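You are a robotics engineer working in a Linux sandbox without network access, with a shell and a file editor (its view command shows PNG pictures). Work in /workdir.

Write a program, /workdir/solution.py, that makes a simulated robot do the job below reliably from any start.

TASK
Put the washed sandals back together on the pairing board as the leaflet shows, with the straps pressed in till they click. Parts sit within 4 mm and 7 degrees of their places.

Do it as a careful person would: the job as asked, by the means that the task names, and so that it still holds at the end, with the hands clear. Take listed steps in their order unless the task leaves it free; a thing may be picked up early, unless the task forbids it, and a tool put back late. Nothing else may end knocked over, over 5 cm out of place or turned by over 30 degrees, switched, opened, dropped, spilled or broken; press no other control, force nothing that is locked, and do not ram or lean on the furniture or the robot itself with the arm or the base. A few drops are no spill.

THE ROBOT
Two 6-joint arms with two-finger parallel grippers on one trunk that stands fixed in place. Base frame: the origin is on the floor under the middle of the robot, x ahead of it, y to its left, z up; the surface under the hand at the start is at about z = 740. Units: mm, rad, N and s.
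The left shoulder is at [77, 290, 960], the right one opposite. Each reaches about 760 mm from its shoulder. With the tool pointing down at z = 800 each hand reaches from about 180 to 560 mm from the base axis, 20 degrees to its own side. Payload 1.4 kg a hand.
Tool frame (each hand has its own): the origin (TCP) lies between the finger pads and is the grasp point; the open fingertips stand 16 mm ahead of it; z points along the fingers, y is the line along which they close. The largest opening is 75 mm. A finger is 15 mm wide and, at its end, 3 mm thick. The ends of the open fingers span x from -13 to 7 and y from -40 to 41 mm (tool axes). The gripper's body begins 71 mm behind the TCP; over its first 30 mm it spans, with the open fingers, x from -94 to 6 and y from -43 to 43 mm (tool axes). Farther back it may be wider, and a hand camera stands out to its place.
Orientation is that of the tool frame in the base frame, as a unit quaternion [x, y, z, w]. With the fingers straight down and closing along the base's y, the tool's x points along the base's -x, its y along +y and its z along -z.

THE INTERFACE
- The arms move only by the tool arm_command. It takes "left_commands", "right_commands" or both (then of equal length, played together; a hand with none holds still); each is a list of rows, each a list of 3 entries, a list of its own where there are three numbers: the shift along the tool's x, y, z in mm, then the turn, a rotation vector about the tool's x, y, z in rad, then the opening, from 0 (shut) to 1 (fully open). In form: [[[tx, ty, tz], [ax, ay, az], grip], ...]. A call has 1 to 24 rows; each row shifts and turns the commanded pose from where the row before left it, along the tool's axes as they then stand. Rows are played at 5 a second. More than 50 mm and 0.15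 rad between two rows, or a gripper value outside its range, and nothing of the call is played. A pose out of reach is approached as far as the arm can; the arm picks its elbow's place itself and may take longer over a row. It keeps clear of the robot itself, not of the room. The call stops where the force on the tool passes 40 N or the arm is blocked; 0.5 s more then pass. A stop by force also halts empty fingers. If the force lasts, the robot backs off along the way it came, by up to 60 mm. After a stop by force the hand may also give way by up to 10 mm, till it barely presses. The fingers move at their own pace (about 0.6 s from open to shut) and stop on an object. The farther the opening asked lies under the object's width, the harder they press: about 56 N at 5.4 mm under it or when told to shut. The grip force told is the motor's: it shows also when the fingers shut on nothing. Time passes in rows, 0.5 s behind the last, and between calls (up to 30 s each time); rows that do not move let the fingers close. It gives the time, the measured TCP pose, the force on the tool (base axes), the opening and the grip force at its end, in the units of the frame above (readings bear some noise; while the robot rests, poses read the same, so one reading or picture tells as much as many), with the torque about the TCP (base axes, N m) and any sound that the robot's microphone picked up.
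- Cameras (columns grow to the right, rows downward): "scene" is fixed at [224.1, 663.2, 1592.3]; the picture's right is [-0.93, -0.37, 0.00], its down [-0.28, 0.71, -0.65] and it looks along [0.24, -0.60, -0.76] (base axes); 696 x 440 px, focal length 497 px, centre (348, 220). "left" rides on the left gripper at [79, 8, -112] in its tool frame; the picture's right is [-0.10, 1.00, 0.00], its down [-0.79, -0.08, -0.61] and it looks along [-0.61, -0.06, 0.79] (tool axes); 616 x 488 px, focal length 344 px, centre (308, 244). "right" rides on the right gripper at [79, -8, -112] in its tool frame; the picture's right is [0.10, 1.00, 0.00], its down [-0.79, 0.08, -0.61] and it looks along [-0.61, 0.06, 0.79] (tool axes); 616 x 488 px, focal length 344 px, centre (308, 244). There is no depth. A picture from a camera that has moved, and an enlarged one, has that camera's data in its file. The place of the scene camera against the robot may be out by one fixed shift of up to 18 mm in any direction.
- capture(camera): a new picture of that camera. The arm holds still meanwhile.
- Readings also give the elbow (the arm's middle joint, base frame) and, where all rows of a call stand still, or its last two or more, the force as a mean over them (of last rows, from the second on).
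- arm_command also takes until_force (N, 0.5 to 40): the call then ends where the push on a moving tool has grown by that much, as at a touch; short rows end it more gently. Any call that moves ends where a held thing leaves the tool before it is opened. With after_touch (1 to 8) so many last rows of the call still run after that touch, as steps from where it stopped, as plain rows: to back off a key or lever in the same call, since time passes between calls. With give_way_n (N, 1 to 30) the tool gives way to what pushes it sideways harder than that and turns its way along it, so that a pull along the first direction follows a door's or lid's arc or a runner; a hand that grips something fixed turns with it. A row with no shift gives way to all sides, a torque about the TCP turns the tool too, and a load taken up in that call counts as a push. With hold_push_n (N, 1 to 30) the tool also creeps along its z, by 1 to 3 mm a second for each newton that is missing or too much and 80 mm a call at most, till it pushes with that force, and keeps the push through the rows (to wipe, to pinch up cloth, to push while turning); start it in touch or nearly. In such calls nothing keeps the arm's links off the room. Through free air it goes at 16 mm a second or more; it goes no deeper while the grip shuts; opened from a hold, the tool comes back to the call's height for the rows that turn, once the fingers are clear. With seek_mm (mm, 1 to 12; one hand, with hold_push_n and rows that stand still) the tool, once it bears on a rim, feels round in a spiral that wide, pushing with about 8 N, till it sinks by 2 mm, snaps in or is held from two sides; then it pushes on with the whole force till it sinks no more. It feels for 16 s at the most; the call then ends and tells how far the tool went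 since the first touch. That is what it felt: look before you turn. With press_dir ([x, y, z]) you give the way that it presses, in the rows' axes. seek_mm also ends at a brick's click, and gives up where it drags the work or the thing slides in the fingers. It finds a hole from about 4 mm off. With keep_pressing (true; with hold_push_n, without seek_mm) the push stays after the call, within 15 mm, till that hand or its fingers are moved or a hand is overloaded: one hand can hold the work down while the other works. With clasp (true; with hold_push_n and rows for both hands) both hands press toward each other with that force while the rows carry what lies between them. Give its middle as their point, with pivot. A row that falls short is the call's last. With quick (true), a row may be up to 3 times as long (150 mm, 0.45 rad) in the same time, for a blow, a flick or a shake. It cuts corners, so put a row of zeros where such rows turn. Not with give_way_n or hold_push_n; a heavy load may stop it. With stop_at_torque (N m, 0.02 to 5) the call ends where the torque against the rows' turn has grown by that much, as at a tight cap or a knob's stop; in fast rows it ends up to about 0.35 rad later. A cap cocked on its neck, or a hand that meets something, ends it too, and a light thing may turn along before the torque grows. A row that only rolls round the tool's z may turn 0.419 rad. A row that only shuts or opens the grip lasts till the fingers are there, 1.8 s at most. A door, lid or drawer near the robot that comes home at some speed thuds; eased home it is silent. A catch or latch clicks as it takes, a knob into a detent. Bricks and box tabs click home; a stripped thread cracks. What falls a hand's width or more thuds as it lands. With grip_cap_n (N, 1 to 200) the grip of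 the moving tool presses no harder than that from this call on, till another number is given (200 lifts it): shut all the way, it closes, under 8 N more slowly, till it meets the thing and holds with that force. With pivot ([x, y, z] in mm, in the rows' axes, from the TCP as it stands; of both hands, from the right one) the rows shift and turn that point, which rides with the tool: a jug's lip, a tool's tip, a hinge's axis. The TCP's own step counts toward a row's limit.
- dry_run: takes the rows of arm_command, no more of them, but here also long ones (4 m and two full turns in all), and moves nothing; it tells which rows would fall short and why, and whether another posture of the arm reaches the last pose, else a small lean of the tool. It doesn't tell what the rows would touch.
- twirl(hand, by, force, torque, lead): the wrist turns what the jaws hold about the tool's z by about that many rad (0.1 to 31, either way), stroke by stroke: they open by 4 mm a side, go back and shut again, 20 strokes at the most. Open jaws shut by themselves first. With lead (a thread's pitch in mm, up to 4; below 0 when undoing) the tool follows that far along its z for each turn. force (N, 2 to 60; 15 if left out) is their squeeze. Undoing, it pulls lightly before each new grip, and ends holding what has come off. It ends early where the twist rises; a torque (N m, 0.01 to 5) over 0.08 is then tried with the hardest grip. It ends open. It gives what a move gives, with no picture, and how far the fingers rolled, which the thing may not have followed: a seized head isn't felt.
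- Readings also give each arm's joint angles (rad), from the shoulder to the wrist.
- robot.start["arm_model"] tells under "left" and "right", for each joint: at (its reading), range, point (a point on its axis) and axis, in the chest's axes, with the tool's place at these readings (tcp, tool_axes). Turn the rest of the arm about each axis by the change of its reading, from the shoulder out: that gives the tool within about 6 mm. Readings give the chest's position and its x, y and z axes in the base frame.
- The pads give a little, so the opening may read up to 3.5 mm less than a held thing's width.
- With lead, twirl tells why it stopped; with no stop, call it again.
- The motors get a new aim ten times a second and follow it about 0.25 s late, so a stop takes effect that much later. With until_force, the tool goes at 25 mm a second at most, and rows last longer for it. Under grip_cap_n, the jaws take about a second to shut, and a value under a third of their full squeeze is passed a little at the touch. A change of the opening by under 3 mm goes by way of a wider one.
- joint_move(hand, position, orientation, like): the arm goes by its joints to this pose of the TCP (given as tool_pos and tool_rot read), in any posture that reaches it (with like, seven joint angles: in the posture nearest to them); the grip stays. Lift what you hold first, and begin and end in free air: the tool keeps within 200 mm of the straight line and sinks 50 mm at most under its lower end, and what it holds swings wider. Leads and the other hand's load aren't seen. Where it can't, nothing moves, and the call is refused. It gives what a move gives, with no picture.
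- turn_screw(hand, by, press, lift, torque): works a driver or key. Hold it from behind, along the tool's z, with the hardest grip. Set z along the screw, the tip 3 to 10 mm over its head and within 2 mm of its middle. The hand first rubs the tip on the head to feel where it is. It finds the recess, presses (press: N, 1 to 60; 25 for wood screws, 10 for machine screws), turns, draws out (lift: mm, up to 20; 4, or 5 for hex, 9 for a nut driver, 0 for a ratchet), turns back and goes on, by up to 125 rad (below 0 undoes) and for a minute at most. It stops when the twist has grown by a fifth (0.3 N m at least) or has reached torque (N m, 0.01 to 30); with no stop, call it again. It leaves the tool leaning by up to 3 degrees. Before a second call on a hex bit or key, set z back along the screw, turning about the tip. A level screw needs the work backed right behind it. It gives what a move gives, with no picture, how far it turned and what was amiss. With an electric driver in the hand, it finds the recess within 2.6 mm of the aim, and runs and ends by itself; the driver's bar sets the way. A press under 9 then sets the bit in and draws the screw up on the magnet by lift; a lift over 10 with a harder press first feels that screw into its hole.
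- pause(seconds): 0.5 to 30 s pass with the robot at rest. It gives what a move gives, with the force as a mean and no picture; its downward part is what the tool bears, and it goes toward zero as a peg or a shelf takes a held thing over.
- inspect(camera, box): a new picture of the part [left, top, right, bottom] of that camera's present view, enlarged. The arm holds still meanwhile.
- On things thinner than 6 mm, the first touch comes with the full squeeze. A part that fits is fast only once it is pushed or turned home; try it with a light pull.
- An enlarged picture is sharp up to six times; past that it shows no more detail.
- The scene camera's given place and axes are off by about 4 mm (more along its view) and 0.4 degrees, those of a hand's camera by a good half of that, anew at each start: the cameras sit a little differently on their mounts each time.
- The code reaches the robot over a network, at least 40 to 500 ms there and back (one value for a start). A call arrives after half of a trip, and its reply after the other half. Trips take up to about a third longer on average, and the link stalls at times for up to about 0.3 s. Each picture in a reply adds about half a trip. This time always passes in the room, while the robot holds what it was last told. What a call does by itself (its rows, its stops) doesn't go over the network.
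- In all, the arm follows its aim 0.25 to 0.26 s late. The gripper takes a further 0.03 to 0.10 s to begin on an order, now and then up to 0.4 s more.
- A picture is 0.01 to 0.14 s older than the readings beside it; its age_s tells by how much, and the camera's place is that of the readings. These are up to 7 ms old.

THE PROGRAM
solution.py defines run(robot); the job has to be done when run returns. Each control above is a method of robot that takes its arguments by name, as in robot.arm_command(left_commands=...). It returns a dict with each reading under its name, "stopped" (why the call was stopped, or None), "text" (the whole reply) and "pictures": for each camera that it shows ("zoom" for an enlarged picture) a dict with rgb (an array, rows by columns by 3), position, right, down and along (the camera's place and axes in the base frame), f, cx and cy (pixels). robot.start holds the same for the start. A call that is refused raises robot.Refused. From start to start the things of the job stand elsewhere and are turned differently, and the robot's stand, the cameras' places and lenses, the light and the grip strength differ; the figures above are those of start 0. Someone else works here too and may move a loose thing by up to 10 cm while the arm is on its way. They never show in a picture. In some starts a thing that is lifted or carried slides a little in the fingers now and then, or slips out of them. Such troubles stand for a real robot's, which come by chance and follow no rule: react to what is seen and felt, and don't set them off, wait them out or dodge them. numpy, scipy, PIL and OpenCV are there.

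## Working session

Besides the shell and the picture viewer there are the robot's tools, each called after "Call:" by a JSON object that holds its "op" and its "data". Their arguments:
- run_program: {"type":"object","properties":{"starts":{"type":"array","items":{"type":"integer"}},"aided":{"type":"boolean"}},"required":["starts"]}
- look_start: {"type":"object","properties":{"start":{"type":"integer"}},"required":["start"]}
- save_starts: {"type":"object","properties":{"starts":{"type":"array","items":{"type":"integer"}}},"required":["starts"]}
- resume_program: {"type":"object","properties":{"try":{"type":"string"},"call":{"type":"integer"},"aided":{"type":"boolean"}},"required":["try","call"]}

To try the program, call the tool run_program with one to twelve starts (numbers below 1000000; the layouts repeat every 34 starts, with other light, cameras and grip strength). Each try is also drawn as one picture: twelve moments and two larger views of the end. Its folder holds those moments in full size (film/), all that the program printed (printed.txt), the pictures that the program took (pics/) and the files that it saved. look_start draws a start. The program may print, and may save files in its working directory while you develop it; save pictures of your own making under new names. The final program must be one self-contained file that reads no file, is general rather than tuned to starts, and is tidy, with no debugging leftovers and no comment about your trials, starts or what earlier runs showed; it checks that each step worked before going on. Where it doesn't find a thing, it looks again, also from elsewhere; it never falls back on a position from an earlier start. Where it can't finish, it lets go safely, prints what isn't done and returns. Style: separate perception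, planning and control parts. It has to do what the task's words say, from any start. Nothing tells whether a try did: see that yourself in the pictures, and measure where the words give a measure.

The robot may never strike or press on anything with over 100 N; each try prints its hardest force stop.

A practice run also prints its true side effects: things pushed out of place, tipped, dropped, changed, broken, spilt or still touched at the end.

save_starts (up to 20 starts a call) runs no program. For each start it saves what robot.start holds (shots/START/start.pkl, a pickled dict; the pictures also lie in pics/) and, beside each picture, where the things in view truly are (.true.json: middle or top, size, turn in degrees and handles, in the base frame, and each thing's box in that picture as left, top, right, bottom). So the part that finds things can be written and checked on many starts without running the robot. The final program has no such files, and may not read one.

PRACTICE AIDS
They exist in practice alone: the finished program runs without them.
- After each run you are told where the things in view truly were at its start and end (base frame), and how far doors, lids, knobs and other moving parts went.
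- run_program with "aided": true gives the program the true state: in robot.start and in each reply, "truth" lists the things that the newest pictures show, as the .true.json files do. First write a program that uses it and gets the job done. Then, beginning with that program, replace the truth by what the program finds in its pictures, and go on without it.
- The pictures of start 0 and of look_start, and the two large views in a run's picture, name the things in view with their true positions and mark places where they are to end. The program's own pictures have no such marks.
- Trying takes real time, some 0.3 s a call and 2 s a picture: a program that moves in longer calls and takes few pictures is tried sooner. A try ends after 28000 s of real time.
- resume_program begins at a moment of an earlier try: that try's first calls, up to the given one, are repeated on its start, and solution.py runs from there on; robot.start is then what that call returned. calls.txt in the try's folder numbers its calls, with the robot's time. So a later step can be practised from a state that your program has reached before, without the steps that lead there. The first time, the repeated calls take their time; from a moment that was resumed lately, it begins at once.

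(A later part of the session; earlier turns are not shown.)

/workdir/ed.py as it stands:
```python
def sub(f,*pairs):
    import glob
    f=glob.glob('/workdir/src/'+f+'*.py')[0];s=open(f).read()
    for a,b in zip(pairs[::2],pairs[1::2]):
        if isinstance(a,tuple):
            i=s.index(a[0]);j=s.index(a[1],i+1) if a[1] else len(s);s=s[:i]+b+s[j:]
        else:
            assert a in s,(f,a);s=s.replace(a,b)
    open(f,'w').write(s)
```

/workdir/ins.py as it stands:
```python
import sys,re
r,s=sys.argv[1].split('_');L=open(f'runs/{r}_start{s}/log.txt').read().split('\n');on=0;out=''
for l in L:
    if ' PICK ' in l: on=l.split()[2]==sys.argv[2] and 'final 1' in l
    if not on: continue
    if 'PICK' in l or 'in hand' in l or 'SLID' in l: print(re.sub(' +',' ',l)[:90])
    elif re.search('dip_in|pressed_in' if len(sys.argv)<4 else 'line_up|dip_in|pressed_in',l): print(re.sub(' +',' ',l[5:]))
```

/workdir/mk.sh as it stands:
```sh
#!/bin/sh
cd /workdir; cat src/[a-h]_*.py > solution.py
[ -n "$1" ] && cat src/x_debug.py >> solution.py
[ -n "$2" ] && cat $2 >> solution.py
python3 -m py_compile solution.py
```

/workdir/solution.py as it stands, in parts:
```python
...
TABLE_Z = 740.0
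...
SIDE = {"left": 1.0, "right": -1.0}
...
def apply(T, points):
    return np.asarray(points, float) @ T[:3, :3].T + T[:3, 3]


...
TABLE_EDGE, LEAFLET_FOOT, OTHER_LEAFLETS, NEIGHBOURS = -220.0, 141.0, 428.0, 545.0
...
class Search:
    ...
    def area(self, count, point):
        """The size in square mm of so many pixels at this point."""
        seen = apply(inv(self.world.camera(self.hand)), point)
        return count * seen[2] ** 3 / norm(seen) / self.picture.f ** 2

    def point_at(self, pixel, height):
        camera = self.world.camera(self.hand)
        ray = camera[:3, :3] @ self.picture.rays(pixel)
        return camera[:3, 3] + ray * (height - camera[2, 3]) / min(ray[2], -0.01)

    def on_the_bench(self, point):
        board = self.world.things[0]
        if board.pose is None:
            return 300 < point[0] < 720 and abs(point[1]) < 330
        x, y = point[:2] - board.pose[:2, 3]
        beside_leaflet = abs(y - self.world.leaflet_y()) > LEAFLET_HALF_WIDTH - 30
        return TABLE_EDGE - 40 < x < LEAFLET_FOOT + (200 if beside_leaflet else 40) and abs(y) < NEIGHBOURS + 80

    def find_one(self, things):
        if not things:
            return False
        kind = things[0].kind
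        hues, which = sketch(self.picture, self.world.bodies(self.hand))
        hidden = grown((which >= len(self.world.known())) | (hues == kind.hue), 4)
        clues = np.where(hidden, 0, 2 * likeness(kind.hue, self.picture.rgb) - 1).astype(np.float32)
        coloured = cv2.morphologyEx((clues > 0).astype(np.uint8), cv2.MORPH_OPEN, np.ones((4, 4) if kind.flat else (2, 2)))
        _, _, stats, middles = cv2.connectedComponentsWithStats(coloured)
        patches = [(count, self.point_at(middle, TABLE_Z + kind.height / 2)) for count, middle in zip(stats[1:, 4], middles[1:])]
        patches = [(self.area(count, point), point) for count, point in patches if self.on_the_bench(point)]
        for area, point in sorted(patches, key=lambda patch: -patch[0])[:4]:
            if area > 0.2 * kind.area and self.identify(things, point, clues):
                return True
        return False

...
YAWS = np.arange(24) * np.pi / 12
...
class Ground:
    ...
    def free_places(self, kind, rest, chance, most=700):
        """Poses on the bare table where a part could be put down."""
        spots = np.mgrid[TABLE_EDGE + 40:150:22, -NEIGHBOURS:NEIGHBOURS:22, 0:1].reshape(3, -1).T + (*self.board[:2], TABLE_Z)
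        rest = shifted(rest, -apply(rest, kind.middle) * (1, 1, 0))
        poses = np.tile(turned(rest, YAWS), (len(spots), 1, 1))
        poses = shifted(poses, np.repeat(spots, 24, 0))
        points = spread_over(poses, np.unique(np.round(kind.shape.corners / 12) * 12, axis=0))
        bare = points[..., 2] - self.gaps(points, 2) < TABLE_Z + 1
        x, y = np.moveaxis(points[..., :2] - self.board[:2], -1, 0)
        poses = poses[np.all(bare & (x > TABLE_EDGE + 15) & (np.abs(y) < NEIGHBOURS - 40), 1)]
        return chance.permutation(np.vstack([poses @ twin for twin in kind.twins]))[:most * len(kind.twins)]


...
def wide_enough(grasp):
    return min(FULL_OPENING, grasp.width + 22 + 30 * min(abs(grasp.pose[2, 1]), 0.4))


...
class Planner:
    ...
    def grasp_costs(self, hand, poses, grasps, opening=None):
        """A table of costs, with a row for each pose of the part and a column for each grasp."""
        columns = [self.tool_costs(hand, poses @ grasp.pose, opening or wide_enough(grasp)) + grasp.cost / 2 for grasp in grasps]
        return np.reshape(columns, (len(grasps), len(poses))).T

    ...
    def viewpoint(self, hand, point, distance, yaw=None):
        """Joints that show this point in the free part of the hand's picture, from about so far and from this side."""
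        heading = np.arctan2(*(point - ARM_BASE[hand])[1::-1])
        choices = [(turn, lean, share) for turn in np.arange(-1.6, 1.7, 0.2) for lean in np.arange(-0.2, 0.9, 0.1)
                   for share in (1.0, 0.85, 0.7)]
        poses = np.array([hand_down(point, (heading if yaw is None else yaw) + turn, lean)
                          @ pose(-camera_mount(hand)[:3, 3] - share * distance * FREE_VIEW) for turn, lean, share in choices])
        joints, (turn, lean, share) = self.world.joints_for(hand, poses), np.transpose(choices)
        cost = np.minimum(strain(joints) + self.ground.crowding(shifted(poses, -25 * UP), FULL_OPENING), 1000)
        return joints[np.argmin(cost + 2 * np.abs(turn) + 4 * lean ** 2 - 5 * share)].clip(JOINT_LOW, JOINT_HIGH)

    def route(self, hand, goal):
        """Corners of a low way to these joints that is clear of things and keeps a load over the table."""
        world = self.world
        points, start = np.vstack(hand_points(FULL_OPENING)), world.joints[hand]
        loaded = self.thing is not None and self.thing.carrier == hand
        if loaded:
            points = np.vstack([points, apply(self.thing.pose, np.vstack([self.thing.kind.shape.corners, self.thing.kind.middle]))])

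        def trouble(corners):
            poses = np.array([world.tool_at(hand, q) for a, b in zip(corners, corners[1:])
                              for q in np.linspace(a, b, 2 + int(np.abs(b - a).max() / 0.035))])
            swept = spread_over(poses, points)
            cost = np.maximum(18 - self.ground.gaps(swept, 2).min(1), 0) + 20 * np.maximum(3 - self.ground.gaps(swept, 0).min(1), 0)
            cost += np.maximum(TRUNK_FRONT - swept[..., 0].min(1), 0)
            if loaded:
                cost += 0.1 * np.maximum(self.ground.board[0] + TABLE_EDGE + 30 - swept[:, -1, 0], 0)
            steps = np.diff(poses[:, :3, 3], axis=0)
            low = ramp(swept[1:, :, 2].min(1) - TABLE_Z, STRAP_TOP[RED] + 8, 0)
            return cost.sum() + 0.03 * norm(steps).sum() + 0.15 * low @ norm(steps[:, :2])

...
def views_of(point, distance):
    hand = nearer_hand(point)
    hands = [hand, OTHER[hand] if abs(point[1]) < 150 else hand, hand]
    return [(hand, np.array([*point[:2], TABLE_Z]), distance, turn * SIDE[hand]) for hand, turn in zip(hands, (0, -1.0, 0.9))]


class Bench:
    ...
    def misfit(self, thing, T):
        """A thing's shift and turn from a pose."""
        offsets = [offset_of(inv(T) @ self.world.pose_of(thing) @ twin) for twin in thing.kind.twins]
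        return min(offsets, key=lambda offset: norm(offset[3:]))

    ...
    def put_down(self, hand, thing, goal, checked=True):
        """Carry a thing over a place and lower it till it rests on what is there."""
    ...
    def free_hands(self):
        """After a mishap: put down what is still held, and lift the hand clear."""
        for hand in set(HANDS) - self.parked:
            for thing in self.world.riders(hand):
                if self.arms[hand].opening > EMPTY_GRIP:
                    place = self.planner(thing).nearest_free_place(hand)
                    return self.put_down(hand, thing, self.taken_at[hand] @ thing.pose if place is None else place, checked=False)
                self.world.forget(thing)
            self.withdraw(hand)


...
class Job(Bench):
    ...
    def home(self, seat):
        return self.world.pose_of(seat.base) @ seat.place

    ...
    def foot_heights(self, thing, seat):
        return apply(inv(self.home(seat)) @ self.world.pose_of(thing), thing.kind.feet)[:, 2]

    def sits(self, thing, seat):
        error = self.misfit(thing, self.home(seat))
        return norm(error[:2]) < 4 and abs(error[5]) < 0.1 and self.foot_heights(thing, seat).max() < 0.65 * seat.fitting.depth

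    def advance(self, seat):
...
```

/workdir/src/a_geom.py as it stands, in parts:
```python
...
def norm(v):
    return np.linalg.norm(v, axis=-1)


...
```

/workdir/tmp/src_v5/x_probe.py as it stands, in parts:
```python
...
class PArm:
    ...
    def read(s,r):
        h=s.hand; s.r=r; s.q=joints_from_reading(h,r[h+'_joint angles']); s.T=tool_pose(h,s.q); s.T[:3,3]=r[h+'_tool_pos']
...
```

Call:
{"op": "run_program", "data": {"starts": [136,137,141,143,144,145,150,156,157,158,161,165], "aided": true}}

```text
start 136: the program ran to its end; ended at 611 s after 299 calls; force stops 0; side effects: none; picture: runs/030_start136/film.png
truly, at the start (base frame, mm): left sandal sole middle [432.0, 232.0, 748.0], turned 174.0 degrees; left cork footbed middle [493.0, -397.0, 747.0], turned -46.0 degrees; right sandal sole middle [542.0, -225.0, 748.0], turned 178.0 degrees; right cork footbed middle [485.0, 338.0, 747.0], turned 0.0 degrees; yellow toe strap middle [374.0, 106.0, 764.0], turned 4.0 degrees; red instep strap middle [535.0, 434.0, 772.0], turned -102.0 degrees; yellow toe strap middle [396.0, -42.0, 764.0], turned -131.0 degrees; red instep strap middle [641.0, -433.0, 772.0], turned 150.0 degrees; steel sieve middle [445.0, -635.0, 748.0], turned -90.0 degrees; red drain bung middle [542.0, -635.0, 760.0], turned -90.0 degrees; wooden draining board middle [590.0, -635.0, 748.0], turned -90.0 degrees; blue roller brush middle [623.0, -635.0, 771.0], turned -90.0 degrees
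truly, at the end (base frame, mm): left sandal sole middle [558.0, 58.0, 760.0], turned 0.0 degrees; left cork footbed middle [559.0, 57.0, 769.0], turned 0.0 degrees; right sandal sole middle [557.0, -58.0, 760.0], turned 0.0 degrees; right cork footbed middle [557.0, -59.0, 769.0], turned 0.0 degrees; yellow toe strap middle [599.0, 58.0, 782.0], turned -1.0 degrees; red instep strap middle [540.0, 58.0, 790.0], turned 180.0 degrees; yellow toe strap middle [598.0, -58.0, 782.0], turned 0.0 degrees; red instep strap middle [539.0, -58.0, 790.0], turned 180.0 degrees; steel sieve middle [445.0, -635.0, 748.0], turned -90.0 degrees; red drain bung middle [542.0, -635.0, 760.0], turned -90.0 degrees; red scrap tray middle [540.0, 650.0, 752.0], turned -90.0 degrees; wooden draining board middle [590.0, -635.0, 748.0], turned -90.0 degrees; blue roller brush middle [623.0, -635.0, 771.0], turned -90.0 degrees
Both sandals are together.

start 137: the program ran to its end; ended at 593 s after 296 calls; force stops 0; side effects: none; picture: runs/030_start137/film.png
truly, at the start (base frame, mm): left sandal sole middle [563.0, 183.0, 748.0], turned -1.0 degrees; left cork footbed middle [543.0, -475.0, 747.0], turned 169.0 degrees; right sandal sole middle [517.0, -303.0, 748.0], turned 5.0 degrees; right cork footbed middle [532.0, 395.0, 747.0], turned 6.0 degrees; yellow toe strap middle [395.0, -30.0, 764.0], turned -34.0 degrees; red instep strap middle [716.0, 299.0, 772.0], turned -105.0 degrees; yellow toe strap middle [408.0, -182.0, 764.0], turned 174.0 degrees; red instep strap middle [677.0, -351.0, 772.0], turned -91.0 degrees; red scrap tray middle [540.0, 600.0, 752.0], turned -90.0 degrees
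truly, at the end (base frame, mm): left sandal sole middle [557.0, 8.0, 760.0], turned 0.0 degrees; left cork footbed middle [557.0, 7.0, 769.0], turned -1.0 degrees; right sandal sole middle [557.0, -108.0, 760.0], turned 0.0 degrees; right cork footbed middle [557.0, -107.0, 769.0], turned 0.0 degrees; yellow toe strap middle [598.0, 7.0, 782.0], turned 0.0 degrees; red instep strap middle [539.0, 8.0, 790.0], turned -180.0 degrees; yellow toe strap middle [598.0, -108.0, 782.0], turned -179.0 degrees; red instep strap middle [539.0, -108.0, 790.0], turned -1.0 degrees; steel sieve middle [445.0, -685.0, 748.0], turned -90.0 degrees; red scrap tray middle [540.0, 600.0, 752.0], turned -90.0 degrees; red drain bung middle [542.0, -685.0, 760.0], turned -90.0 degrees
Both sandals are together.

start 141: the program ran to its end; ended at 663 s after 342 calls; force stops 0; side effects: none; picture: runs/030_start141/film.png
truly, at the start (base frame, mm): left sandal sole middle [531.0, 239.0, 748.0], turned -6.0 degrees; left cork footbed middle [541.0, -352.0, 747.0], turned 165.0 degrees; right sandal sole middle [560.0, -209.0, 748.0], turned 6.0 degrees; right cork footbed middle [570.0, 452.0, 747.0], turned -130.0 degrees; yellow toe strap middle [418.0, 97.0, 764.0], turned -1.0 degrees; red instep strap middle [754.0, 377.0, 772.0], turned 142.0 degrees; yellow toe strap middle [415.0, -12.0, 765.0], turned -22.0 degrees; red instep strap middle [766.0, -285.0, 772.0], turned 129.0 degrees; steel sieve middle [445.0, -635.0, 748.0], turned -90.0 degrees; red drain bung middle [542.0, -635.0, 760.0], turned -90.0 degrees; wooden draining board middle [590.0, -635.0, 748.0], turned -90.0 degrees; red scrap tray middle [540.0, 650.0, 752.0], turned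 -90.0 degrees; blue roller brush middle [623.0, -635.0, 771.0], turned -90.0 degrees
truly, at the end (base frame, mm): left sandal sole middle [559.0, 57.0, 760.0], turned 0.0 degrees; left cork footbed middle [558.0, 58.0, 769.0], turned 0.0 degrees; right sandal sole middle [558.0, -58.0, 760.0], turned 0.0 degrees; right cork footbed middle [558.0, -57.0, 769.0], turned 0.0 degrees; yellow toe strap middle [599.0, 57.0, 782.0], turned 0.0 degrees; red instep strap middle [540.0, 57.0, 790.0], turned 0.0 degrees; yellow toe strap middle [599.0, -58.0, 782.0], turned 0.0 degrees; red instep strap middle [540.0, -58.0, 790.0], turned 180.0 degrees; steel sieve middle [445.0, -635.0, 748.0], turned -90.0 degrees; red drain bung middle [542.0, -635.0, 760.0], turned -90.0 degrees; red scrap tray middle [540.0, 650.0, 752.0], turned -90.0 degrees; wooden draining board middle [590.0, -635.0, 748.0], turned -90.0 degrees; blue roller brush middle [623.0, -635.0, 771.0], turned -90.0 degrees
Both sandals are together.

start 143: the program ran to its end; ended at 912 s after 423 calls; force stops 0; side effects: none; picture: runs/030_start143/film.png
truly, at the start (base frame, mm): left sandal sole middle [486.0, 164.0, 748.0], turned -3.0 degrees; left cork footbed middle [506.0, -457.0, 747.0], turned -145.0 degrees; right sandal sole middle [570.0, -248.0, 748.0], turned 27.0 degrees; right cork footbed middle [452.0, 387.0, 747.0], turned -129.0 degrees; yellow toe strap middle [440.0, 70.0, 754.0], turned 140.0 degrees; red instep strap middle [622.0, 324.0, 772.0], turned 131.0 degrees; yellow toe strap middle [390.0, -161.0, 764.0], turned 38.0 degrees; red instep strap middle [715.0, -370.0, 772.0], turned 99.0 degrees; steel sieve middle [445.0, -685.0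, 748.0], turned -90.0 degrees; red scrap tray middle [540.0, 600.0, 752.0], turned -90.0 degrees
truly, at the end (base frame, mm): left sandal sole middle [558.0, 8.0, 760.0], turned -1.0 degrees; left cork footbed middle [557.0, 8.0, 769.0], turned -1.0 degrees; right sandal sole middle [559.0, -107.0, 760.0], turned 1.0 degrees; right cork footbed middle [559.0, -108.0, 769.0], turned 0.0 degrees; yellow toe strap middle [599.0, 8.0, 782.0], turned 179.0 degrees; red instep strap middle [540.0, 9.0, 790.0], turned 0.0 degrees; yellow toe strap middle [600.0, -107.0, 782.0], turned -179.0 degrees; red instep strap middle [541.0, -108.0, 790.0], turned -180.0 degrees; steel sieve middle [445.0, -685.0, 748.0], turned -90.0 degrees; red scrap tray middle [540.0, 600.0, 752.0], turned -90.0 degrees; red drain bung middle [542.0, -685.0, 760.0], turned -90.0 degrees
right footbed: it is not between the fingers
Both sandals are together.

start 144: the program ran to its end; ended at 730 s after 333 calls; force stops 0; side effects: none; picture: runs/030_start144/film.png
truly, at the start (base frame, mm): left sandal sole middle [551.0, 111.0, 748.0], turned -172.0 degrees; left cork footbed middle [497.0, -460.0, 747.0], turned -160.0 degrees; right sandal sole middle [493.0, -321.0, 748.0], turned -3.0 degrees; right cork footbed middle [485.0, 288.0, 747.0], turned 174.0 degrees; yellow toe strap middle [374.0, 3.0, 764.0], turned 26.0 degrees; red instep strap middle [728.0, 226.0, 772.0], turned 175.0 degrees; yellow toe strap middle [419.0, -192.0, 764.0], turned -6.0 degrees; red instep strap middle [640.0, -470.0, 772.0], turned 163.0 degrees; red scrap tray middle [540.0, 550.0, 752.0], turned -90.0 degrees; steel sieve middle [445.0, -735.0, 748.0], turned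 -90.0 degrees
truly, at the end (base frame, mm): left sandal sole middle [559.0, -43.0, 760.0], turned 0.0 degrees; left cork footbed middle [561.0, -43.0, 769.0], turned -1.0 degrees; right sandal sole middle [559.0, -159.0, 760.0], turned -1.0 degrees; right cork footbed middle [559.0, -159.0, 769.0], turned -1.0 degrees; yellow toe strap middle [600.0, -43.0, 782.0], turned 0.0 degrees; red instep strap middle [541.0, -43.0, 790.0], turned 180.0 degrees; yellow toe strap middle [600.0, -159.0, 782.0], turned -1.0 degrees; red instep strap middle [541.0, -158.0, 790.0], turned 178.0 degrees; red scrap tray middle [540.0, 550.0, 752.0], turned -90.0 degrees; steel sieve middle [445.0, -735.0, 748.0], turned -90.0 degrees; red drain bung middle [542.0, -735.0, 760.0], turned -90.0 degrees
right footbed: it is not where it was seen before
Both sandals are together.

start 145: the program ran to its end; ended at 493 s after 276 calls; force stops 0; side effects: none; picture: runs/030_start145/film.png
truly, at the start (base frame, mm): left sandal sole middle [491.0, 336.0, 748.0], turned -9.0 degrees; left cork footbed middle [466.0, -307.0, 747.0], turned 0.0 degrees; right sandal sole middle [480.0, -125.0, 748.0], turned 0.0 degrees; right cork footbed middle [418.0, 559.0, 747.0], turned 106.0 degrees; yellow toe strap middle [494.0, -41.0, 765.0], turned -85.0 degrees; red instep strap middle [667.0, 413.0, 772.0], turned 65.0 degrees; yellow toe strap middle [348.0, 274.0, 764.0], turned -5.0 degrees; red instep strap middle [646.0, -223.0, 772.0], turned -159.0 degrees; steel sieve middle [395.0, -535.0, 748.0], turned -90.0 degrees; red scrap tray middle [490.0, 750.0, 752.0], turned -90.0 degrees; wooden draining board middle [540.0, -535.0, 748.0], turned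 -90.0 degrees; blue roller brush middle [573.0, -535.0, 771.0], turned -90.0 degrees
truly, at the end (base frame, mm): left sandal sole middle [508.0, 157.0, 760.0], turned 1.0 degrees; left cork footbed middle [507.0, 157.0, 769.0], turned 1.0 degrees; right sandal sole middle [508.0, 40.0, 760.0], turned 0.0 degrees; right cork footbed middle [508.0, 40.0, 769.0], turned 0.0 degrees; yellow toe strap middle [548.0, 40.0, 782.0], turned 179.0 degrees; red instep strap middle [489.0, 157.0, 790.0], turned 2.0 degrees; yellow toe strap middle [548.0, 158.0, 782.0], turned 1.0 degrees; red instep strap middle [489.0, 40.0, 790.0], turned 179.0 degrees; steel sieve middle [395.0, -535.0, 748.0], turned -90.0 degrees; red drain bung middle [492.0, -535.0, 760.0], turned -90.0 degrees; wooden draining board middle [540.0, -535.0, 748.0], turned -90.0 degrees; blue roller brush middle [573.0, -535.0, 771.0], turned -90.0 degrees; red scrap tray middle [490.0, 750.0, 752.0], turned -90.0 degrees
right sole: the right arm did not get there: stopped in row 9 (right hand): the held thing left the tool; the commanded pose is now the measured one
Both sandals are together.

start 150: the program ran to its end; ended at 698 s after 307 calls; force stops 0; side effects: none; picture: runs/030_start150/film.png
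truly, at the start (base frame, mm): left sandal sole middle [581.0, 252.0, 748.0], turned 5.0 degrees; left cork footbed middle [465.0, -437.0, 747.0], turned -80.0 degrees; right sandal sole middle [575.0, -230.0, 748.0], turned -5.0 degrees; right cork footbed middle [513.0, 465.0, 747.0], turned 157.0 degrees; yellow toe strap middle [426.0, 147.0, 764.0], turned 94.0 degrees; red instep strap middle [691.0, 353.0, 772.0], turned 99.0 degrees; yellow toe strap middle [481.0, -141.0, 765.0], turned -86.0 degrees; red instep strap middle [392.0, -199.0, 772.0], turned 166.0 degrees; red scrap tray middle [540.0, 650.0, 752.0], turned -90.0 degrees
truly, at the end (base frame, mm): left sandal sole middle [557.0, 58.0, 760.0], turned 1.0 degrees; left cork footbed middle [557.0, 57.0, 769.0], turned 0.0 degrees; right sandal sole middle [560.0, -59.0, 760.0], turned 0.0 degrees; right cork footbed middle [560.0, -58.0, 769.0], turned 0.0 degrees; yellow toe strap middle [598.0, 59.0, 782.0], turned 0.0 degrees; red instep strap middle [539.0, 58.0, 790.0], turned 1.0 degrees; yellow toe strap middle [601.0, -59.0, 782.0], turned 0.0 degrees; red instep strap middle [542.0, -59.0, 790.0], turned 179.0 degrees; steel sieve middle [445.0, -635.0, 748.0], turned -90.0 degrees; red drain bung middle [542.0, -635.0, 760.0], turned -90.0 degrees; red scrap tray middle [540.0, 650.0, 752.0], turned -90.0 degrees; wooden draining board middle [590.0, -635.0, 748.0], turned -90.0 degrees; blue roller brush middle [623.0, -635.0, 771.0], turned -90.0 degrees
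right footbed: it is not where it was seen before
Both sandals are together.

start 156: the program ran to its end; ended at 655 s after 341 calls; force stops 0; side effects: none; picture: runs/030_start156/film.png
truly, at the start (base frame, mm): left sandal sole middle [393.0, 330.0, 748.0], turned 146.0 degrees; left cork footbed middle [472.0, -302.0, 747.0], turned -171.0 degrees; right sandal sole middle [424.0, -111.0, 748.0], turned -13.0 degrees; right cork footbed middle [469.0, 528.0, 747.0], turned 17.0 degrees; yellow toe strap middle [295.0, 37.0, 764.0], turned -169.0 degrees; red instep strap middle [550.0, 309.0, 772.0], turned -31.0 degrees; yellow toe strap middle [279.0, -69.0, 764.0], turned 9.0 degrees; red instep strap middle [615.0, -158.0, 772.0], turned 115.0 degrees; leaflet middle [669.0, 100.0, 883.0], turned -90.0 degrees
truly, at the end (base frame, mm): left sandal sole middle [457.0, 157.0, 760.0], turned 0.0 degrees; left cork footbed middle [458.0, 157.0, 769.0], turned 0.0 degrees; right sandal sole middle [458.0, 42.0, 760.0], turned 0.0 degrees; right cork footbed middle [459.0, 41.0, 769.0], turned 0.0 degrees; yellow toe strap middle [498.0, 157.0, 782.0], turned 180.0 degrees; red instep strap middle [439.0, 157.0, 790.0], turned -180.0 degrees; yellow toe strap middle [499.0, 41.0, 782.0], turned 0.0 degrees; red instep strap middle [440.0, 42.0, 790.0], turned 180.0 degrees; steel sieve middle [345.0, -535.0, 748.0], turned -90.0 degrees; red drain bung middle [442.0, -535.0, 760.0], turned -90.0 degrees; wooden draining board middle [490.0, -535.0, 748.0], turned -90.0 degrees; blue roller brush middle [523.0, -535.0, 771.0], turned -90.0 degrees; red scrap tray middle [440.0, 750.0, 752.0], turned -90.0 degrees; leaflet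 middle [668.0, -540.0, 883.0], turned -90.0 degrees
Both sandals are together.

start 157: the program ran to its end; ended at 599 s after 320 calls; force stops 0; side effects: none; picture: runs/030_start157/film.png
truly, at the start (base frame, mm): left sandal sole middle [458.0, 173.0, 748.0], turned 8.0 degrees; left cork footbed middle [438.0, -521.0, 747.0], turned 150.0 degrees; right sandal sole middle [469.0, -299.0, 748.0], turned 89.0 degrees; right cork footbed middle [490.0, 385.0, 747.0], turned 20.0 degrees; yellow toe strap middle [357.0, -13.0, 764.0], turned -4.0 degrees; red instep strap middle [690.0, 290.0, 772.0], turned -24.0 degrees; yellow toe strap middle [348.0, -306.0, 764.0], turned -176.0 degrees; red instep strap middle [642.0, -362.0, 772.0], turned 178.0 degrees; red scrap tray middle [490.0, 600.0, 752.0], turned -90.0 degrees; leaflet middle [719.0, -64.0, 883.0], turned -90.0 degrees
truly, at the end (base frame, mm): left sandal sole middle [509.0, 8.0, 760.0], turned 0.0 degrees; left cork footbed middle [509.0, 7.0, 769.0], turned 0.0 degrees; right sandal sole middle [509.0, -107.0, 760.0], turned 0.0 degrees; right cork footbed middle [508.0, -108.0, 769.0], turned 0.0 degrees; yellow toe strap middle [550.0, 8.0, 782.0], turned 0.0 degrees; red instep strap middle [491.0, 8.0, 790.0], turned 0.0 degrees; yellow toe strap middle [550.0, -107.0, 782.0], turned 180.0 degrees; red instep strap middle [491.0, -107.0, 790.0], turned 0.0 degrees; steel sieve middle [395.0, -685.0, 748.0], turned -90.0 degrees; red drain bung middle [492.0, -685.0, 760.0], turned -90.0 degrees; wooden draining board middle [540.0, -685.0, 748.0], turned -90.0 degrees; blue roller brush middle [573.0, -685.0, 771.0], turned -90.0 degrees
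Both sandals are together.

start 158: the program ran to its end; ended at 1017 s after 525 calls; force stops 0; side effects: none; picture: runs/030_start158/film.png
truly, at the start (base frame, mm): left sandal sole middle [546.0, 137.0, 748.0], turned 3.0 degrees; left cork footbed middle [544.0, -470.0, 747.0], turned -172.0 degrees; right sandal sole middle [546.0, -300.0, 748.0], turned 176.0 degrees; right cork footbed middle [546.0, 344.0, 747.0], turned 110.0 degrees; yellow toe strap middle [383.0, 216.0, 764.0], turned 145.0 degrees; red instep strap middle [703.0, 230.0, 772.0], turned 155.0 degrees; yellow toe strap middle [380.0, -142.0, 764.0], turned 175.0 degrees; red instep strap middle [374.0, -290.0, 772.0], turned -149.0 degrees; red scrap tray middle [540.0, 550.0, 752.0], turned -90.0 degrees
truly, at the end (base frame, mm): left sandal sole middle [557.0, -42.0, 760.0], turned 0.0 degrees; left cork footbed middle [557.0, -43.0, 769.0], turned 0.0 degrees; right sandal sole middle [558.0, -158.0, 760.0], turned -1.0 degrees; right cork footbed middle [558.0, -159.0, 769.0], turned -1.0 degrees; yellow toe strap middle [598.0, -42.0, 782.0], turned 0.0 degrees; red instep strap middle [539.0, -42.0, 790.0], turned 180.0 degrees; yellow toe strap middle [599.0, -158.0, 782.0], turned -1.0 degrees; red instep strap middle [540.0, -158.0, 790.0], turned 179.0 degrees; red scrap tray middle [540.0, 550.0, 752.0], turned -90.0 degrees; steel sieve middle [445.0, -735.0, 748.0], turned -90.0 degrees; red drain bung middle [542.0, -735.0, 760.0], turned -90.0 degrees
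left sole: the left arm did not get there: stopped in row 10 (left hand): the held thing left the tool; the commanded pose is now the measured one
right toe strap: it does not click into its slots
Both sandals are together.

start 161: the program ran to its end; ended at 489 s after 253 calls; force stops 0; side effects: none; picture: runs/030_start161/film.png
truly, at the start (base frame, mm): left sandal sole middle [495.0, 290.0, 748.0], turned -95.0 degrees; left cork footbed middle [440.0, -463.0, 747.0], turned 33.0 degrees; right sandal sole middle [430.0, -275.0, 748.0], turned 0.0 degrees; right cork footbed middle [312.0, 352.0, 747.0], turned -107.0 degrees; yellow toe strap middle [517.0, -197.0, 764.0], turned 97.0 degrees; red instep strap middle [333.0, 193.0, 772.0], turned 53.0 degrees; yellow toe strap middle [283.0, -96.0, 764.0], turned -29.0 degrees; red instep strap middle [287.0, -246.0, 772.0], turned 24.0 degrees; leaflet middle [668.0, -41.0, 883.0], turned -88.0 degrees
truly, at the end (base frame, mm): left sandal sole middle [459.0, 8.0, 760.0], turned 0.0 degrees; left cork footbed middle [459.0, 7.0, 769.0], turned 0.0 degrees; right sandal sole middle [460.0, -108.0, 760.0], turned 0.0 degrees; right cork footbed middle [460.0, -108.0, 769.0], turned 0.0 degrees; yellow toe strap middle [501.0, -108.0, 782.0], turned -180.0 degrees; red instep strap middle [441.0, 8.0, 790.0], turned 0.0 degrees; yellow toe strap middle [500.0, 8.0, 782.0], turned 0.0 degrees; red instep strap middle [442.0, -108.0, 790.0], turned 0.0 degrees; red scrap tray middle [440.0, 600.0, 752.0], turned -90.0 degrees; steel sieve middle [345.0, -685.0, 748.0], turned -90.0 degrees; red drain bung middle [442.0, -685.0, 760.0], turned -90.0 degrees; wooden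 draining board middle [490.0, -685.0, 748.0], turned -90.0 degrees; blue roller brush middle [523.0, -685.0, 771.0], turned -90.0 degrees; leaflet middle [669.0, 600.0, 883.0], turned -90.0 degrees
Both sandals are together.

start 165: the program ran to its end; ended at 626 s after 320 calls; force stops 0; side effects: none; picture: runs/030_start165/film.png
truly, at the start (base frame, mm): left sandal sole middle [498.0, 270.0, 748.0], turned -3.0 degrees; left cork footbed middle [501.0, -379.0, 747.0], turned 112.0 degrees; right sandal sole middle [475.0, -154.0, 748.0], turned -7.0 degrees; right cork footbed middle [531.0, 418.0, 747.0], turned -149.0 degrees; yellow toe strap middle [380.0, 97.0, 764.0], turned 8.0 degrees; red instep strap middle [643.0, 246.0, 772.0], turned -154.0 degrees; yellow toe strap middle [390.0, -11.0, 764.0], turned -10.0 degrees; red instep strap middle [744.0, -289.0, 772.0], turned 55.0 degrees; steel sieve middle [445.0, -585.0, 748.0], turned -90.0 degrees; red drain bung middle [542.0, -585.0, 760.0], turned -90.0 degrees; wooden draining board middle [590.0, -585.0, 748.0], turned -90.0 degrees; blue roller brush middle [623.0, -585.0, 771.0], turned -90.0 degrees
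truly, at the end (base frame, mm): left sandal sole middle [558.0, 108.0, 760.0], turned 0.0 degrees; left cork footbed middle [557.0, 109.0, 769.0], turned 0.0 degrees; right sandal sole middle [558.0, -8.0, 760.0], turned 0.0 degrees; right cork footbed middle [559.0, -8.0, 769.0], turned 0.0 degrees; yellow toe strap middle [599.0, 108.0, 782.0], turned -1.0 degrees; red instep strap middle [540.0, 108.0, 790.0], turned 180.0 degrees; yellow toe strap middle [599.0, -8.0, 782.0], turned 0.0 degrees; red instep strap middle [540.0, -8.0, 790.0], turned 180.0 degrees; steel sieve middle [445.0, -585.0, 748.0], turned -90.0 degrees; red drain bung middle [542.0, -585.0, 760.0], turned -90.0 degrees; wooden draining board middle [590.0, -585.0, 748.0], turned -90.0 degrees; blue roller brush middle [623.0, -585.0, 771.0], turned -90.0 degrees; red scrap tray middle [540.0, 700.0, 752.0], turned -90.0 degrees
Both sandals are together.
```

```bash
cd /workdir && for d in runs/030*; do echo -n "${d#runs/030_start} "; grep PUT_IN $d/log.txt | awk '{printf "%s:%s ", $3, substr($5,1,28)}'; echo; done; grep -E "PICK Y|in hand" runs/030_start158/log.txt | grep -A1 "PICK Y" | cut -c1-110; python3 ins.py 030_158 Y1 | cut -c1-90 | head -24
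```

```text
136 SL:sssDsD SR:ssDsD BL:ssDPD BR:sDPDbPD Y2:ssDbP/ Y1:ssDbP/bbb R1:ssDbP/ R2:sssDbP/ 
137 SL:sssDsD SR:ssD BL:sssDPD BR:ssssDPD Y2:ssDssDssDbPPP/b Y1:ssDbPP/ R2:sssDb/b R1:sssDbP/ 
141 SL:ssD SR:ssD BL:sssDPDbPD BR:sDPD Y2:ssDbP/b Y1:sDbP/ R1:sDbPP/ R2:sssssDsssDbP/ 
143 SL:sD SR:sssD BL:ssDPD BR:ssDPDbPD Y2:ssDbP/ Y1:ssssDbPP/ R1:ssDssssDbPPPbPPPbPPPsDssDb/ R2:sssDbPPPbPPPbPPPsssssDssssss 
144 SL:ssDsD SR:ssD BL:ssDPDbPD BR:ssDPD Y2:ssDbPPPbPP/ Y1:ssDbPP/ R1:sDb/ R2:ssDbPP/ 
145 SL:ssD SR:[-30.9 SR:ssDssDssD BL:sDPD BR:ssDPDbPD Y2:sssDbPP/ Y1:ssDbPPP/ R2:ssDbP/ R1:sssDssDbPP/b 
150 SL:ssD SR:sssD BL:sssDPD BR:sDPD Y1:ssDbP/b Y2:ssssDssDbP/b R1:sssDbPP/bb R2:sssDssDssDbPP/b 
156 SL:ssDsD SR:ssD BL:sssDPDbPD BR:ssDPDbPD Y2:ssDbP/b Y1:ssDbP/ R1:sDbP/bb R2:sssssDsDsDsDssDssDsDbP/b 
157 SL:sssD SR:ssD BL:sssDPD BR:sssDPDbPD Y1:ssDbP/ Y2:sssDbPPP/bbb R2:sssDbP/ R1:sssDbPPPbPPPbP/b 
158 SL:sDsDsssD SR:ssD BL:ssDPD BR:ssDPD Y2:sssDbPP/ Y1:ssDbPPPbPPPbPPPsssDbPPPbPPPb Y1:sssDbPPPbPPPbPP/b R1:ssssDsDssDbP/ R2:sssDbP/ 
161 SL:sD SR:ssD BL:sssDPD BR:sssDPDbPD Y1:ssDbP/ Y2:ssDbP/ R1:sDbPP/ R2:sssDbP/ 
165 SL:ssD SR:ssDsD BL:sssDPD BR:ssDPD Y2:ssDbPP/ Y1:ssDbP/b R1:ssssDbP/ R2:sssssDbP/ 
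 424 PICK Y2 left cost 4.2 final 1 at -0 lean 35 cant 22 tw 0 from 377,217,146 to 595,-38,1
 446   in hand [ 0.1 -0.1  0.3 -0.3 -0.5  0. ] width 27.4 reaches 1
 486 PICK Y1 right cost 1.4 final 1 at 0 lean -14 cant 10 tw 0 from 378,-141,-4 to 596,-155,-179
 514   in hand [ 0.4  2.1  3.1  0.6 -0.1  0.5] width 27.4 reaches 1
 754 PICK Y1 right cost 1.6 final 1 at 0 lean -14 cant 10 tw 0 from 509,-315,15 to 599,-156,179
 768   in hand [ 0.2  0.  -0.1  0.1 -0.7 -0.2] width 27.4 reaches 1
 486 PICK Y1 right cost 1.4 final 1 at 0 lean -14 cant 10 tw 0 from 378,-141,-4 to 596,-15
 514 in hand [ 0.4 2.1 3.1 0.6 -0.1 0.5] width 27.4 reaches 1
 527 SLID p90 load Y1 0.94/76 [-3.9 -0.7 1.6 -1.4 5.6 -0.9] 
 p93 dip_in [-0.1 0.4 6. 0.3 -4.8 -0. ] feet 5.0..7.0
 p97 dip_in [-0.1 -0.4 3.6 0.1 -4.2 0.2] feet 2.8..4.4
 p100 dip_in [-0.3 0.1 7.2 -0.4 -4.4 0. ] feet 6.2..8.2
 p103 dip_in [ 0.8 -0.1 7.6 -0.1 -5. 0.3] feet 6.7..8.6
 p107 dip_in [ 0.1 -0.1 4.1 -0.4 -4.2 0. ] feet 3.1..5.1
 p109 dip_in [-0.6 -0.5 8.2 0.4 -4.6 -0. ] feet 7.1..9.4
 p114 dip_in [ 0.2 0.2 4.3 -0.4 -4.5 -0.1] feet 3.2..5.3
 p116 dip_in [-0.1 -1.8 9.4 1. -4.6 0.3] feet 7.8..10.9
 754 PICK Y1 right cost 1.6 final 1 at 0 lean -14 cant 10 tw 0 from 509,-315,15 to 599,-15
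 768 in hand [ 0.2 0. -0.1 0.1 -0.7 -0.2] width 27.4 reaches 1
 p125 dip_in [-0.2 -0.5 3.2 1. 0.2 0.3] feet 2.5..4.0
```

```bash
cd /workdir && awk '$1>775 && $1<830' runs/030_start158/moves.txt | grep -E "dip|push|bring|relax" | sed 's/ \+/ /g; s/[a-z_]*>//g; s/ elb.*//' | cut -c1-120 | head -24; python3 ins.py 030_143 R2 | cut -c1-90 | head; python3 ins.py 030_143 R1 | cut -c1-90 | head -6; grep "PUT_IN R2" runs/030_start143/log.txt
```

```text
782.9 r swoop [ -8 25 6 -13 12 -5] xyz [ 602.1 -156.4 822.3] d [ -1.9 -2.6 -13.3] F [0 0 1]
787.4 r swoop [ -7 19 14 -17 12 -6] xyz [ 602.6 -160.6 817.3] d [ -2.4 -2.4 -12.3] F [-2 1 1]
791.8 r swoop [ -6 14 14 -19 13 -6] xyz [ 601. -160.9 815.6] d [-1.3 -1.7 -9.6] F [-2 0 0]
794.0 r dip [ -6 15 16 -15 10 -6] xyz [ 600.5 -160.8 809.5] d [ -3. -2. -10.8] F [-4 0 1]
796.4 r follow [ 3 -34 16 -16 -13 13] xyz [ 600.4 -157.3 807.1] d [ 4.8 0. 13.3] F [ 6 -1 0]
797.9 r push_down [ 2 -8 28 5 -37 11] xyz [ 600.2 -158.2 805.5] d [-6.3 -5.3 -6.9] F [2 0 3]
799.4 r push_down [ 2 11 40 18 -58 9] xyz [ 599.9 -158.5 804.6] d [-15.2 -9.8 -21.9] F [2 0 4]
801.0 r push_down [ 2 29 50 32 -79 7] xyz [ 599.2 -158.9 803.5] d [-24.3 -14.1 -35.9] F [1 0 6]
802.3 r relax [ 1 -4 2 -3 -7 2] xyz [ 600.5 -157.5 806.2] d [ 0.9 -0.6 1.1] F [-6 0 -1]
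804.0 r follow [ 8 22 -18 16 -23 15] xyz [ 600.1 -156.3 806.2] d [-1.9 0.5 -8.6] F [-5 -1 2]
805.5 r push_down [ 6 48 -3 35 -45 9] xyz [ 599.9 -156.3 805.4] d [-14. -5.9 -28.7] F [-2 0 4]
807.0 r push_down [ 6 65 10 46 -64 7] xyz [ 599.4 -156.8 804.3] d [-23.4 -10.2 -42.7] F [-4 -1 7]
808.5 r push_down [ 6 75 39 44 -85 5] xyz [ 598.8 -156.8 803. ] d [-33.1 -14.9 -55.9] F [-6 -2 10]
809.9 r relax [ 3 -2 1 -1 -7 2] xyz [ 600.7 -156.4 806.4] d [0.2 0.5 0.4] F [-4 0 1]
811.5 r follow [ -4 -32 15 -15 17 -6] xyz [ 601. -160.8 807. ] d [ 3.5 0.5 14.5] F [ 5 -1 -1]
813.1 r push_down [ -4 -6 28 5 -14 -6] xyz [ 600.4 -161.5 805.9] d [-7.2 -4.8 -6.6] F [6 0 3]
814.8 r push_down [ -3 15 33 25 -36 -8] xyz [ 600.1 -162.3 804.3] d [-16.2 -8.6 -20.9] F [5 1 5]
816.2 r relax [-3 -4 -1 -4 -3 0] xyz [ 600.2 -159.9 805.7] d [ 2. -1.6 2.4] F [ 0 -1 3]
818.3 r follow [ 5 24 -18 11 8 -21] xyz [ 599. -157.8 805.6] d [-3. 3.5 -7.2] F [-6 -1 1]
820.0 r relax [ 2 -7 4 -9 0 4] xyz [ 599.3 -158.3 806.3] d [1.9 1.4 3.2] F [1 0 0]
 694 PICK R2 right cost 4.5 final 1 at -0 lean 49 cant -5 tw 0 from 724,-366,99 to 544,-10
 716 in hand [-0.6 -0.9 -1. -0.5 0.5 0.1] width 27.4 reaches 2
 p122 dip_in [ 0.8 1.3 8.1 -0.1 0.4 0.1] feet 7.9..8.2
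 p128 dip_in [-0.5 0. 8.9 0. 0.3 -0.2] feet 8.8..9.0
 p136 dip_in [-0.7 0.2 8.6 -0.3 0.1 -0. ] feet 8.4..8.9
 p138 dip_in [ 0.7 -0.8 9.1 0.1 0.1 -0.1] feet 9.0..9.2
 p140 dip_in [ 0.5 -0. 8.8 0.2 0.1 0.2] feet 8.7..8.9
 p145 dip_in [-0.6 0.2 8.6 -0.4 0.1 0.1] feet 8.3..8.9
 p150 dip_in [-0.8 1.2 3.9 -0. 0.5 -0.1] feet 3.9..4.0
 559 PICK R1 left cost 1.4 final 1 at -0 lean 35 cant 5 tw 0 from 625,329,132 to 543,11,0
 581 in hand [ 2.4 0.6 -0.2 0. -2.3 -0.6] width 27.4 reaches 1
 p97 dip_in [-0.5 0.7 8.8 0.6 0.1 0.2] feet 8.4..9.2
 p102 dip_in [ 1. -1.4 8.2 0.1 0.1 -0.1] feet 8.1..8.3
 p104 dip_in [-0. 0.8 8.6 0.4 -0.1 0.8] feet 8.3..8.9
 p107 dip_in [-0.5 0.1 3.3 0.5 0.3 0.4] feet 2.9..3.7
 900 PUT_IN R2 True sssDbPPPbPPPbPPPsssssDsssssssDsDsDssssDssssDbP/ [ 0.2 -0.1  0.1  0.2  0.1 -0.8]
```

```bash
cd /workdir && grep -l "TOLD in picture" runs/*/log.txt | wc -l; grep -oh "heard: [a-z, ]*" runs/0[23]*/log.txt | sort | uniq -c | sort -rn | head; grep -h TOLD runs/0[23]*/log.txt | grep -v -E "heard|left the tool" | cut -c1-220 | sed 's/[0-9.]\+/N/g' | sort | uniq -c | sort -rn | head -6; python3 - <<'E'
import glob,re,numpy as np
for d in sorted(glob.glob('runs/0[23]*/moves.txt'))[2:]:
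    L=open(d).read().strip().split('\n');F=[np.linalg.norm([float(x) for x in re.search(r'F \[(.*?)\]',l)[1].split()]) for l in L];k=int(np.argmax(F))
    if F[k]>14: print(d[5:-10],round(F[k]),L[k].split()[0],L[k].split()[2][-22:],end=' | ')
E
```

```text
0
    269 heard: snap
      5 heard: thud
      2 heard: thud, thud
      1 heard: thud, thud, thud
      1 heard: pop
      4  N TOLD left None ["left hand out of reach, approached as far as the arm can: row N (row N: the arm would meet the robot's body; short by N mm and N rad)"]
      3  N TOLD right None ['right hand out of reach, approached as far as the arm can: row N (row N: joint N at its end (N is at the shoulder); short by N mm and N rad)']
      2  N TOLD right stopped in row N (right hand): the arm was blocked; the commanded pose is now the measured one ['stopped in row N (right hand): the arm was blocked; the commanded pose is now the measured one']
      2  N TOLD right None ["right hand out of reach, approached as far as the arm can: row N (row N: the arm would meet the robot's body; short by N mm and N rad)"]
      1  N TOLD left stopped in row N (left hand): the force on the tool passed its limit at N N (the readings are from after the stop); the commanded pose is now the measured one ['stopped in row N (left hand): the force on 
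      1  N TOLD left None ['left hand out of reach, approached as far as the arm can: row N (row N: the arm would meet the other arm; short by N mm and N rad)']
030_start143 15 747.6 s_till_click>push_down | 
```

```bash
cd /workdir && grep -l "out of reach\|was blocked\|passed its limit\|heard: pop" runs/0[23]*/log.txt | tr '\n' ' '; cat > tmp/e.py <<'E'
from ed import sub
sub('e_','''        patches = [(count, self.point_at(middle, TABLE_Z + kind.height / 2)) for count, middle in zip(stats[1:, 4], middles[1:])]
        patches = [(self.area(count, point), point) for count, point in patches if self.on_the_bench(point)]
''','''        points = [self.point_at(middle, TABLE_Z + kind.height / 2) for middle in middles[1:]]
        patches = [(self.area(count, point), point) for count, point in zip(stats[1:, 4], points) if self.on_the_bench(point)]
''')
sub('f_','''        spots = np.mgrid[TABLE_EDGE + 40:150:22, -NEIGHBOURS:NEIGHBOURS:22, 0:1].reshape(3, -1).T + (*self.board[:2], TABLE_Z)
''','''        spots = np.mgrid[TABLE_EDGE + 40:150:22, -NEIGHBOURS:NEIGHBOURS:22, 0:1].reshape(3, -1).T
''','''np.repeat(spots, 24, 0))''','''np.repeat(spots + (*self.board[:2], TABLE_Z), len(YAWS), 0))''',
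'''wide_enough(grasp)) + grasp.cost / 2 for grasp in grasps]''','''wide_enough(grasp)) + grasp.cost / 2
                   for grasp in grasps]''',
'''FREE_VIEW) for turn, lean, share in choices])''','''FREE_VIEW)
                          for turn, lean, share in choices])''',
'''            points = np.vstack([points, apply(self.thing.pose, np.vstack([self.thing.kind.shape.corners, self.thing.kind.middle]))])
''','''            kind = self.thing.kind
            points = np.vstack([points, apply(self.thing.pose, [*kind.shape.corners, kind.middle])])
''','''.min(1), 0) + 20 * np.maximum(''','''.min(1), 0)
            cost += 20 * np.maximum(''')
sub('h_','''    return [(hand, np.array([*point[:2], TABLE_Z]), distance, turn * SIDE[hand]) for hand, turn in zip(hands, (0, -1.0, 0.9))]
''','''    return [(hand, np.array([*point[:2], TABLE_Z]), distance, turn * SIDE[hand])
            for hand, turn in zip(hands, (0, -1.0, 0.9))]
''','''                    return self.put_down(hand, thing, self.taken_at[hand] @ thing.pose if place is None else place, checked=False)
''','''                    place = self.taken_at[hand] @ thing.pose if place is None else place
                    return self.put_down(hand, thing, place, checked=False)
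''','''        error = self.misfit(thing, self.home(seat))
        return norm(error[:2]) < 4 and abs(error[5]) < 0.1 and self.foot_heights(thing, seat).max() < 0.65 * seat.fitting.depth
''','''        error, height = self.misfit(thing, self.home(seat)), self.foot_heights(thing, seat).max()
        return norm(error[:2]) < 4 and abs(error[5]) < 0.1 and height < 0.65 * seat.fitting.depth
''')
E
PYTHONPATH=. python3 tmp/e.py; ./mk.sh; awk 'length>125{print NR": "$0}' solution.py; grep -n -E '^\s*#|"""' solution.py | grep -v '=====' | grep -i -E 'start|trial|run |runs|earlier|test|debug|truth'; grep -n -E "open\(|pickle|truth|import" solution.py; cp solution.py tmp/final_v1.py
```

```text
runs/023_start101/log.txt runs/023_start76/log.txt runs/024_start55/log.txt runs/027_start120/log.txt 868:         patches = [(self.area(count, point), point) for count, point in zip(stats[1:, 4], points) if self.on_the_bench(point)]
761:    """A rough drawing of bodies, the later over the earlier: each pixel's hue and which body it shows."""
1518:        """At the start and after a stop of either arm, the aims of both are unknown."""
7:from collections import namedtuple
9:import cv2
10:import numpy as np
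11:from scipy import ndimage
12:from scipy.optimize import linprog
13:from scipy.spatial.transform import Rotation
```

```bash
cd /workdir && grep -E '^ *[0-9]+ {1,5}[A-Za-z]' runs/027_start120/log.txt | grep -B7 -A8 "heard: pop" | cut -c1-120; t=$(grep "heard: pop" runs/027_start120/log.txt | awk '{print $1}'); awk -v t=$t '$1>t-6 && $1<t+12' runs/027_start120/moves.txt | sed 's/ \+/ /g; s/ elb.*//' | cut -c1-130
```

```text
 522 PUT_IN R2 True ssDbP/ [ 0.1 -0.   0.5  0.3  0.3 -0.5]
 522     drag [ 6.8 21.8 15.2  9.  13.3  9. ] sag [ 0.8 -4.   1.7 -2.4 -0.9  3.2]
 522 PICK SR right cost 0.2 final 1 at -18 lean 9 cant 3 tw 0 from 499,-114,-1 to 506,-117,-1
 541   in hand [ 0.   0.7 -1.6 -0.4  0.2  0.1] width 27.1 reaches 1
 548     p108 line_up [ 1.7  3.1 13.4  0.7 -1.1  0.2] feet 11.5..15.3
 552     p109 line_up [ 4.   2.1 11.4  0.5 -1.1 -0. ] feet 9.4..13.4
 554     p110 dip_in [ 0.1  0.5  0.7  0.2 -0.1  0. ] feet 0.5..0.9
 557 TOLD right None ['heard: pop']
 560     sits SR [0.2 1.4 0.5 0.2 0.1 0. ]
 560 PUT_IN SR True ssD [0.2 1.4 0.5 0.2 0.1 0. ]
 560     drag [ 6.4 26.8 15.7  8.9 13.7  9.5] sag [  1.3 -10.1   2.2  -4.5  -0.    2.5]
 568     sits SL [ 0.  -0.9  1.4  0.2  0.  -0.1]
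 568     sits BL [ 0.5 -0.7  0.  -1.   0.3  0.1]
 568     sits Y1 [ 0.   0.1 -0.2 -0.3  0.3 -0.7]
 568     sits R1 [ 0.6  0.3 -0.3 -0.2  0.1  0.4]
 568     sits SR [ 0.1  0.5  1.2 -0.2 -0.1 -0. ]
552.4 r dip_in>line_up>swoop [ -3 11 9 -12 8 -6] xyz [ 491.5 -108.5 832.9] d [-0.8 -0.8 -7.5] F [-2 0 0]
554.4 r lay_sole>dip_in>dip [ -4 19 7 -11 8 -4] xyz [ 488.6 -109.7 822.3] d [ -1.7 -1.4 -10.3] F [-1 1 2]
556.1 r put_in>withdraw>relax [ 0 -9 1 -4 0 1] xyz [ 488.4 -109.3 823.1] d [1.6 1. 3.6] F [-1 0 0]
557.3 r put_in>withdraw>set_fingers [ 0 -9 2 -4 0 1] xyz [ 488.3 -109. 823.2] d [1.6 0.7 3.6] F [0 0 0]
559.7 r withdraw>move>follow [ 7 -36 -11 2 0 13] xyz [ 488.4 -107.8 880.2] d [ 2.3 5.1 19. ] F [ 0 -1 -2]
560.7 r put_in>withdraw>set_fingers [ 7 -35 -10 2 0 8] xyz [ 488.3 -107.7 880.6] d [ 2.3 5. 18.6] F [ 0 0 -1]
568.2 r travel>move>follow [ 9 -28 12 -9 -13 14] xyz [443.2 -38. 908.2] d [-0.9 2.4 9.3] F [3 3 1]
```

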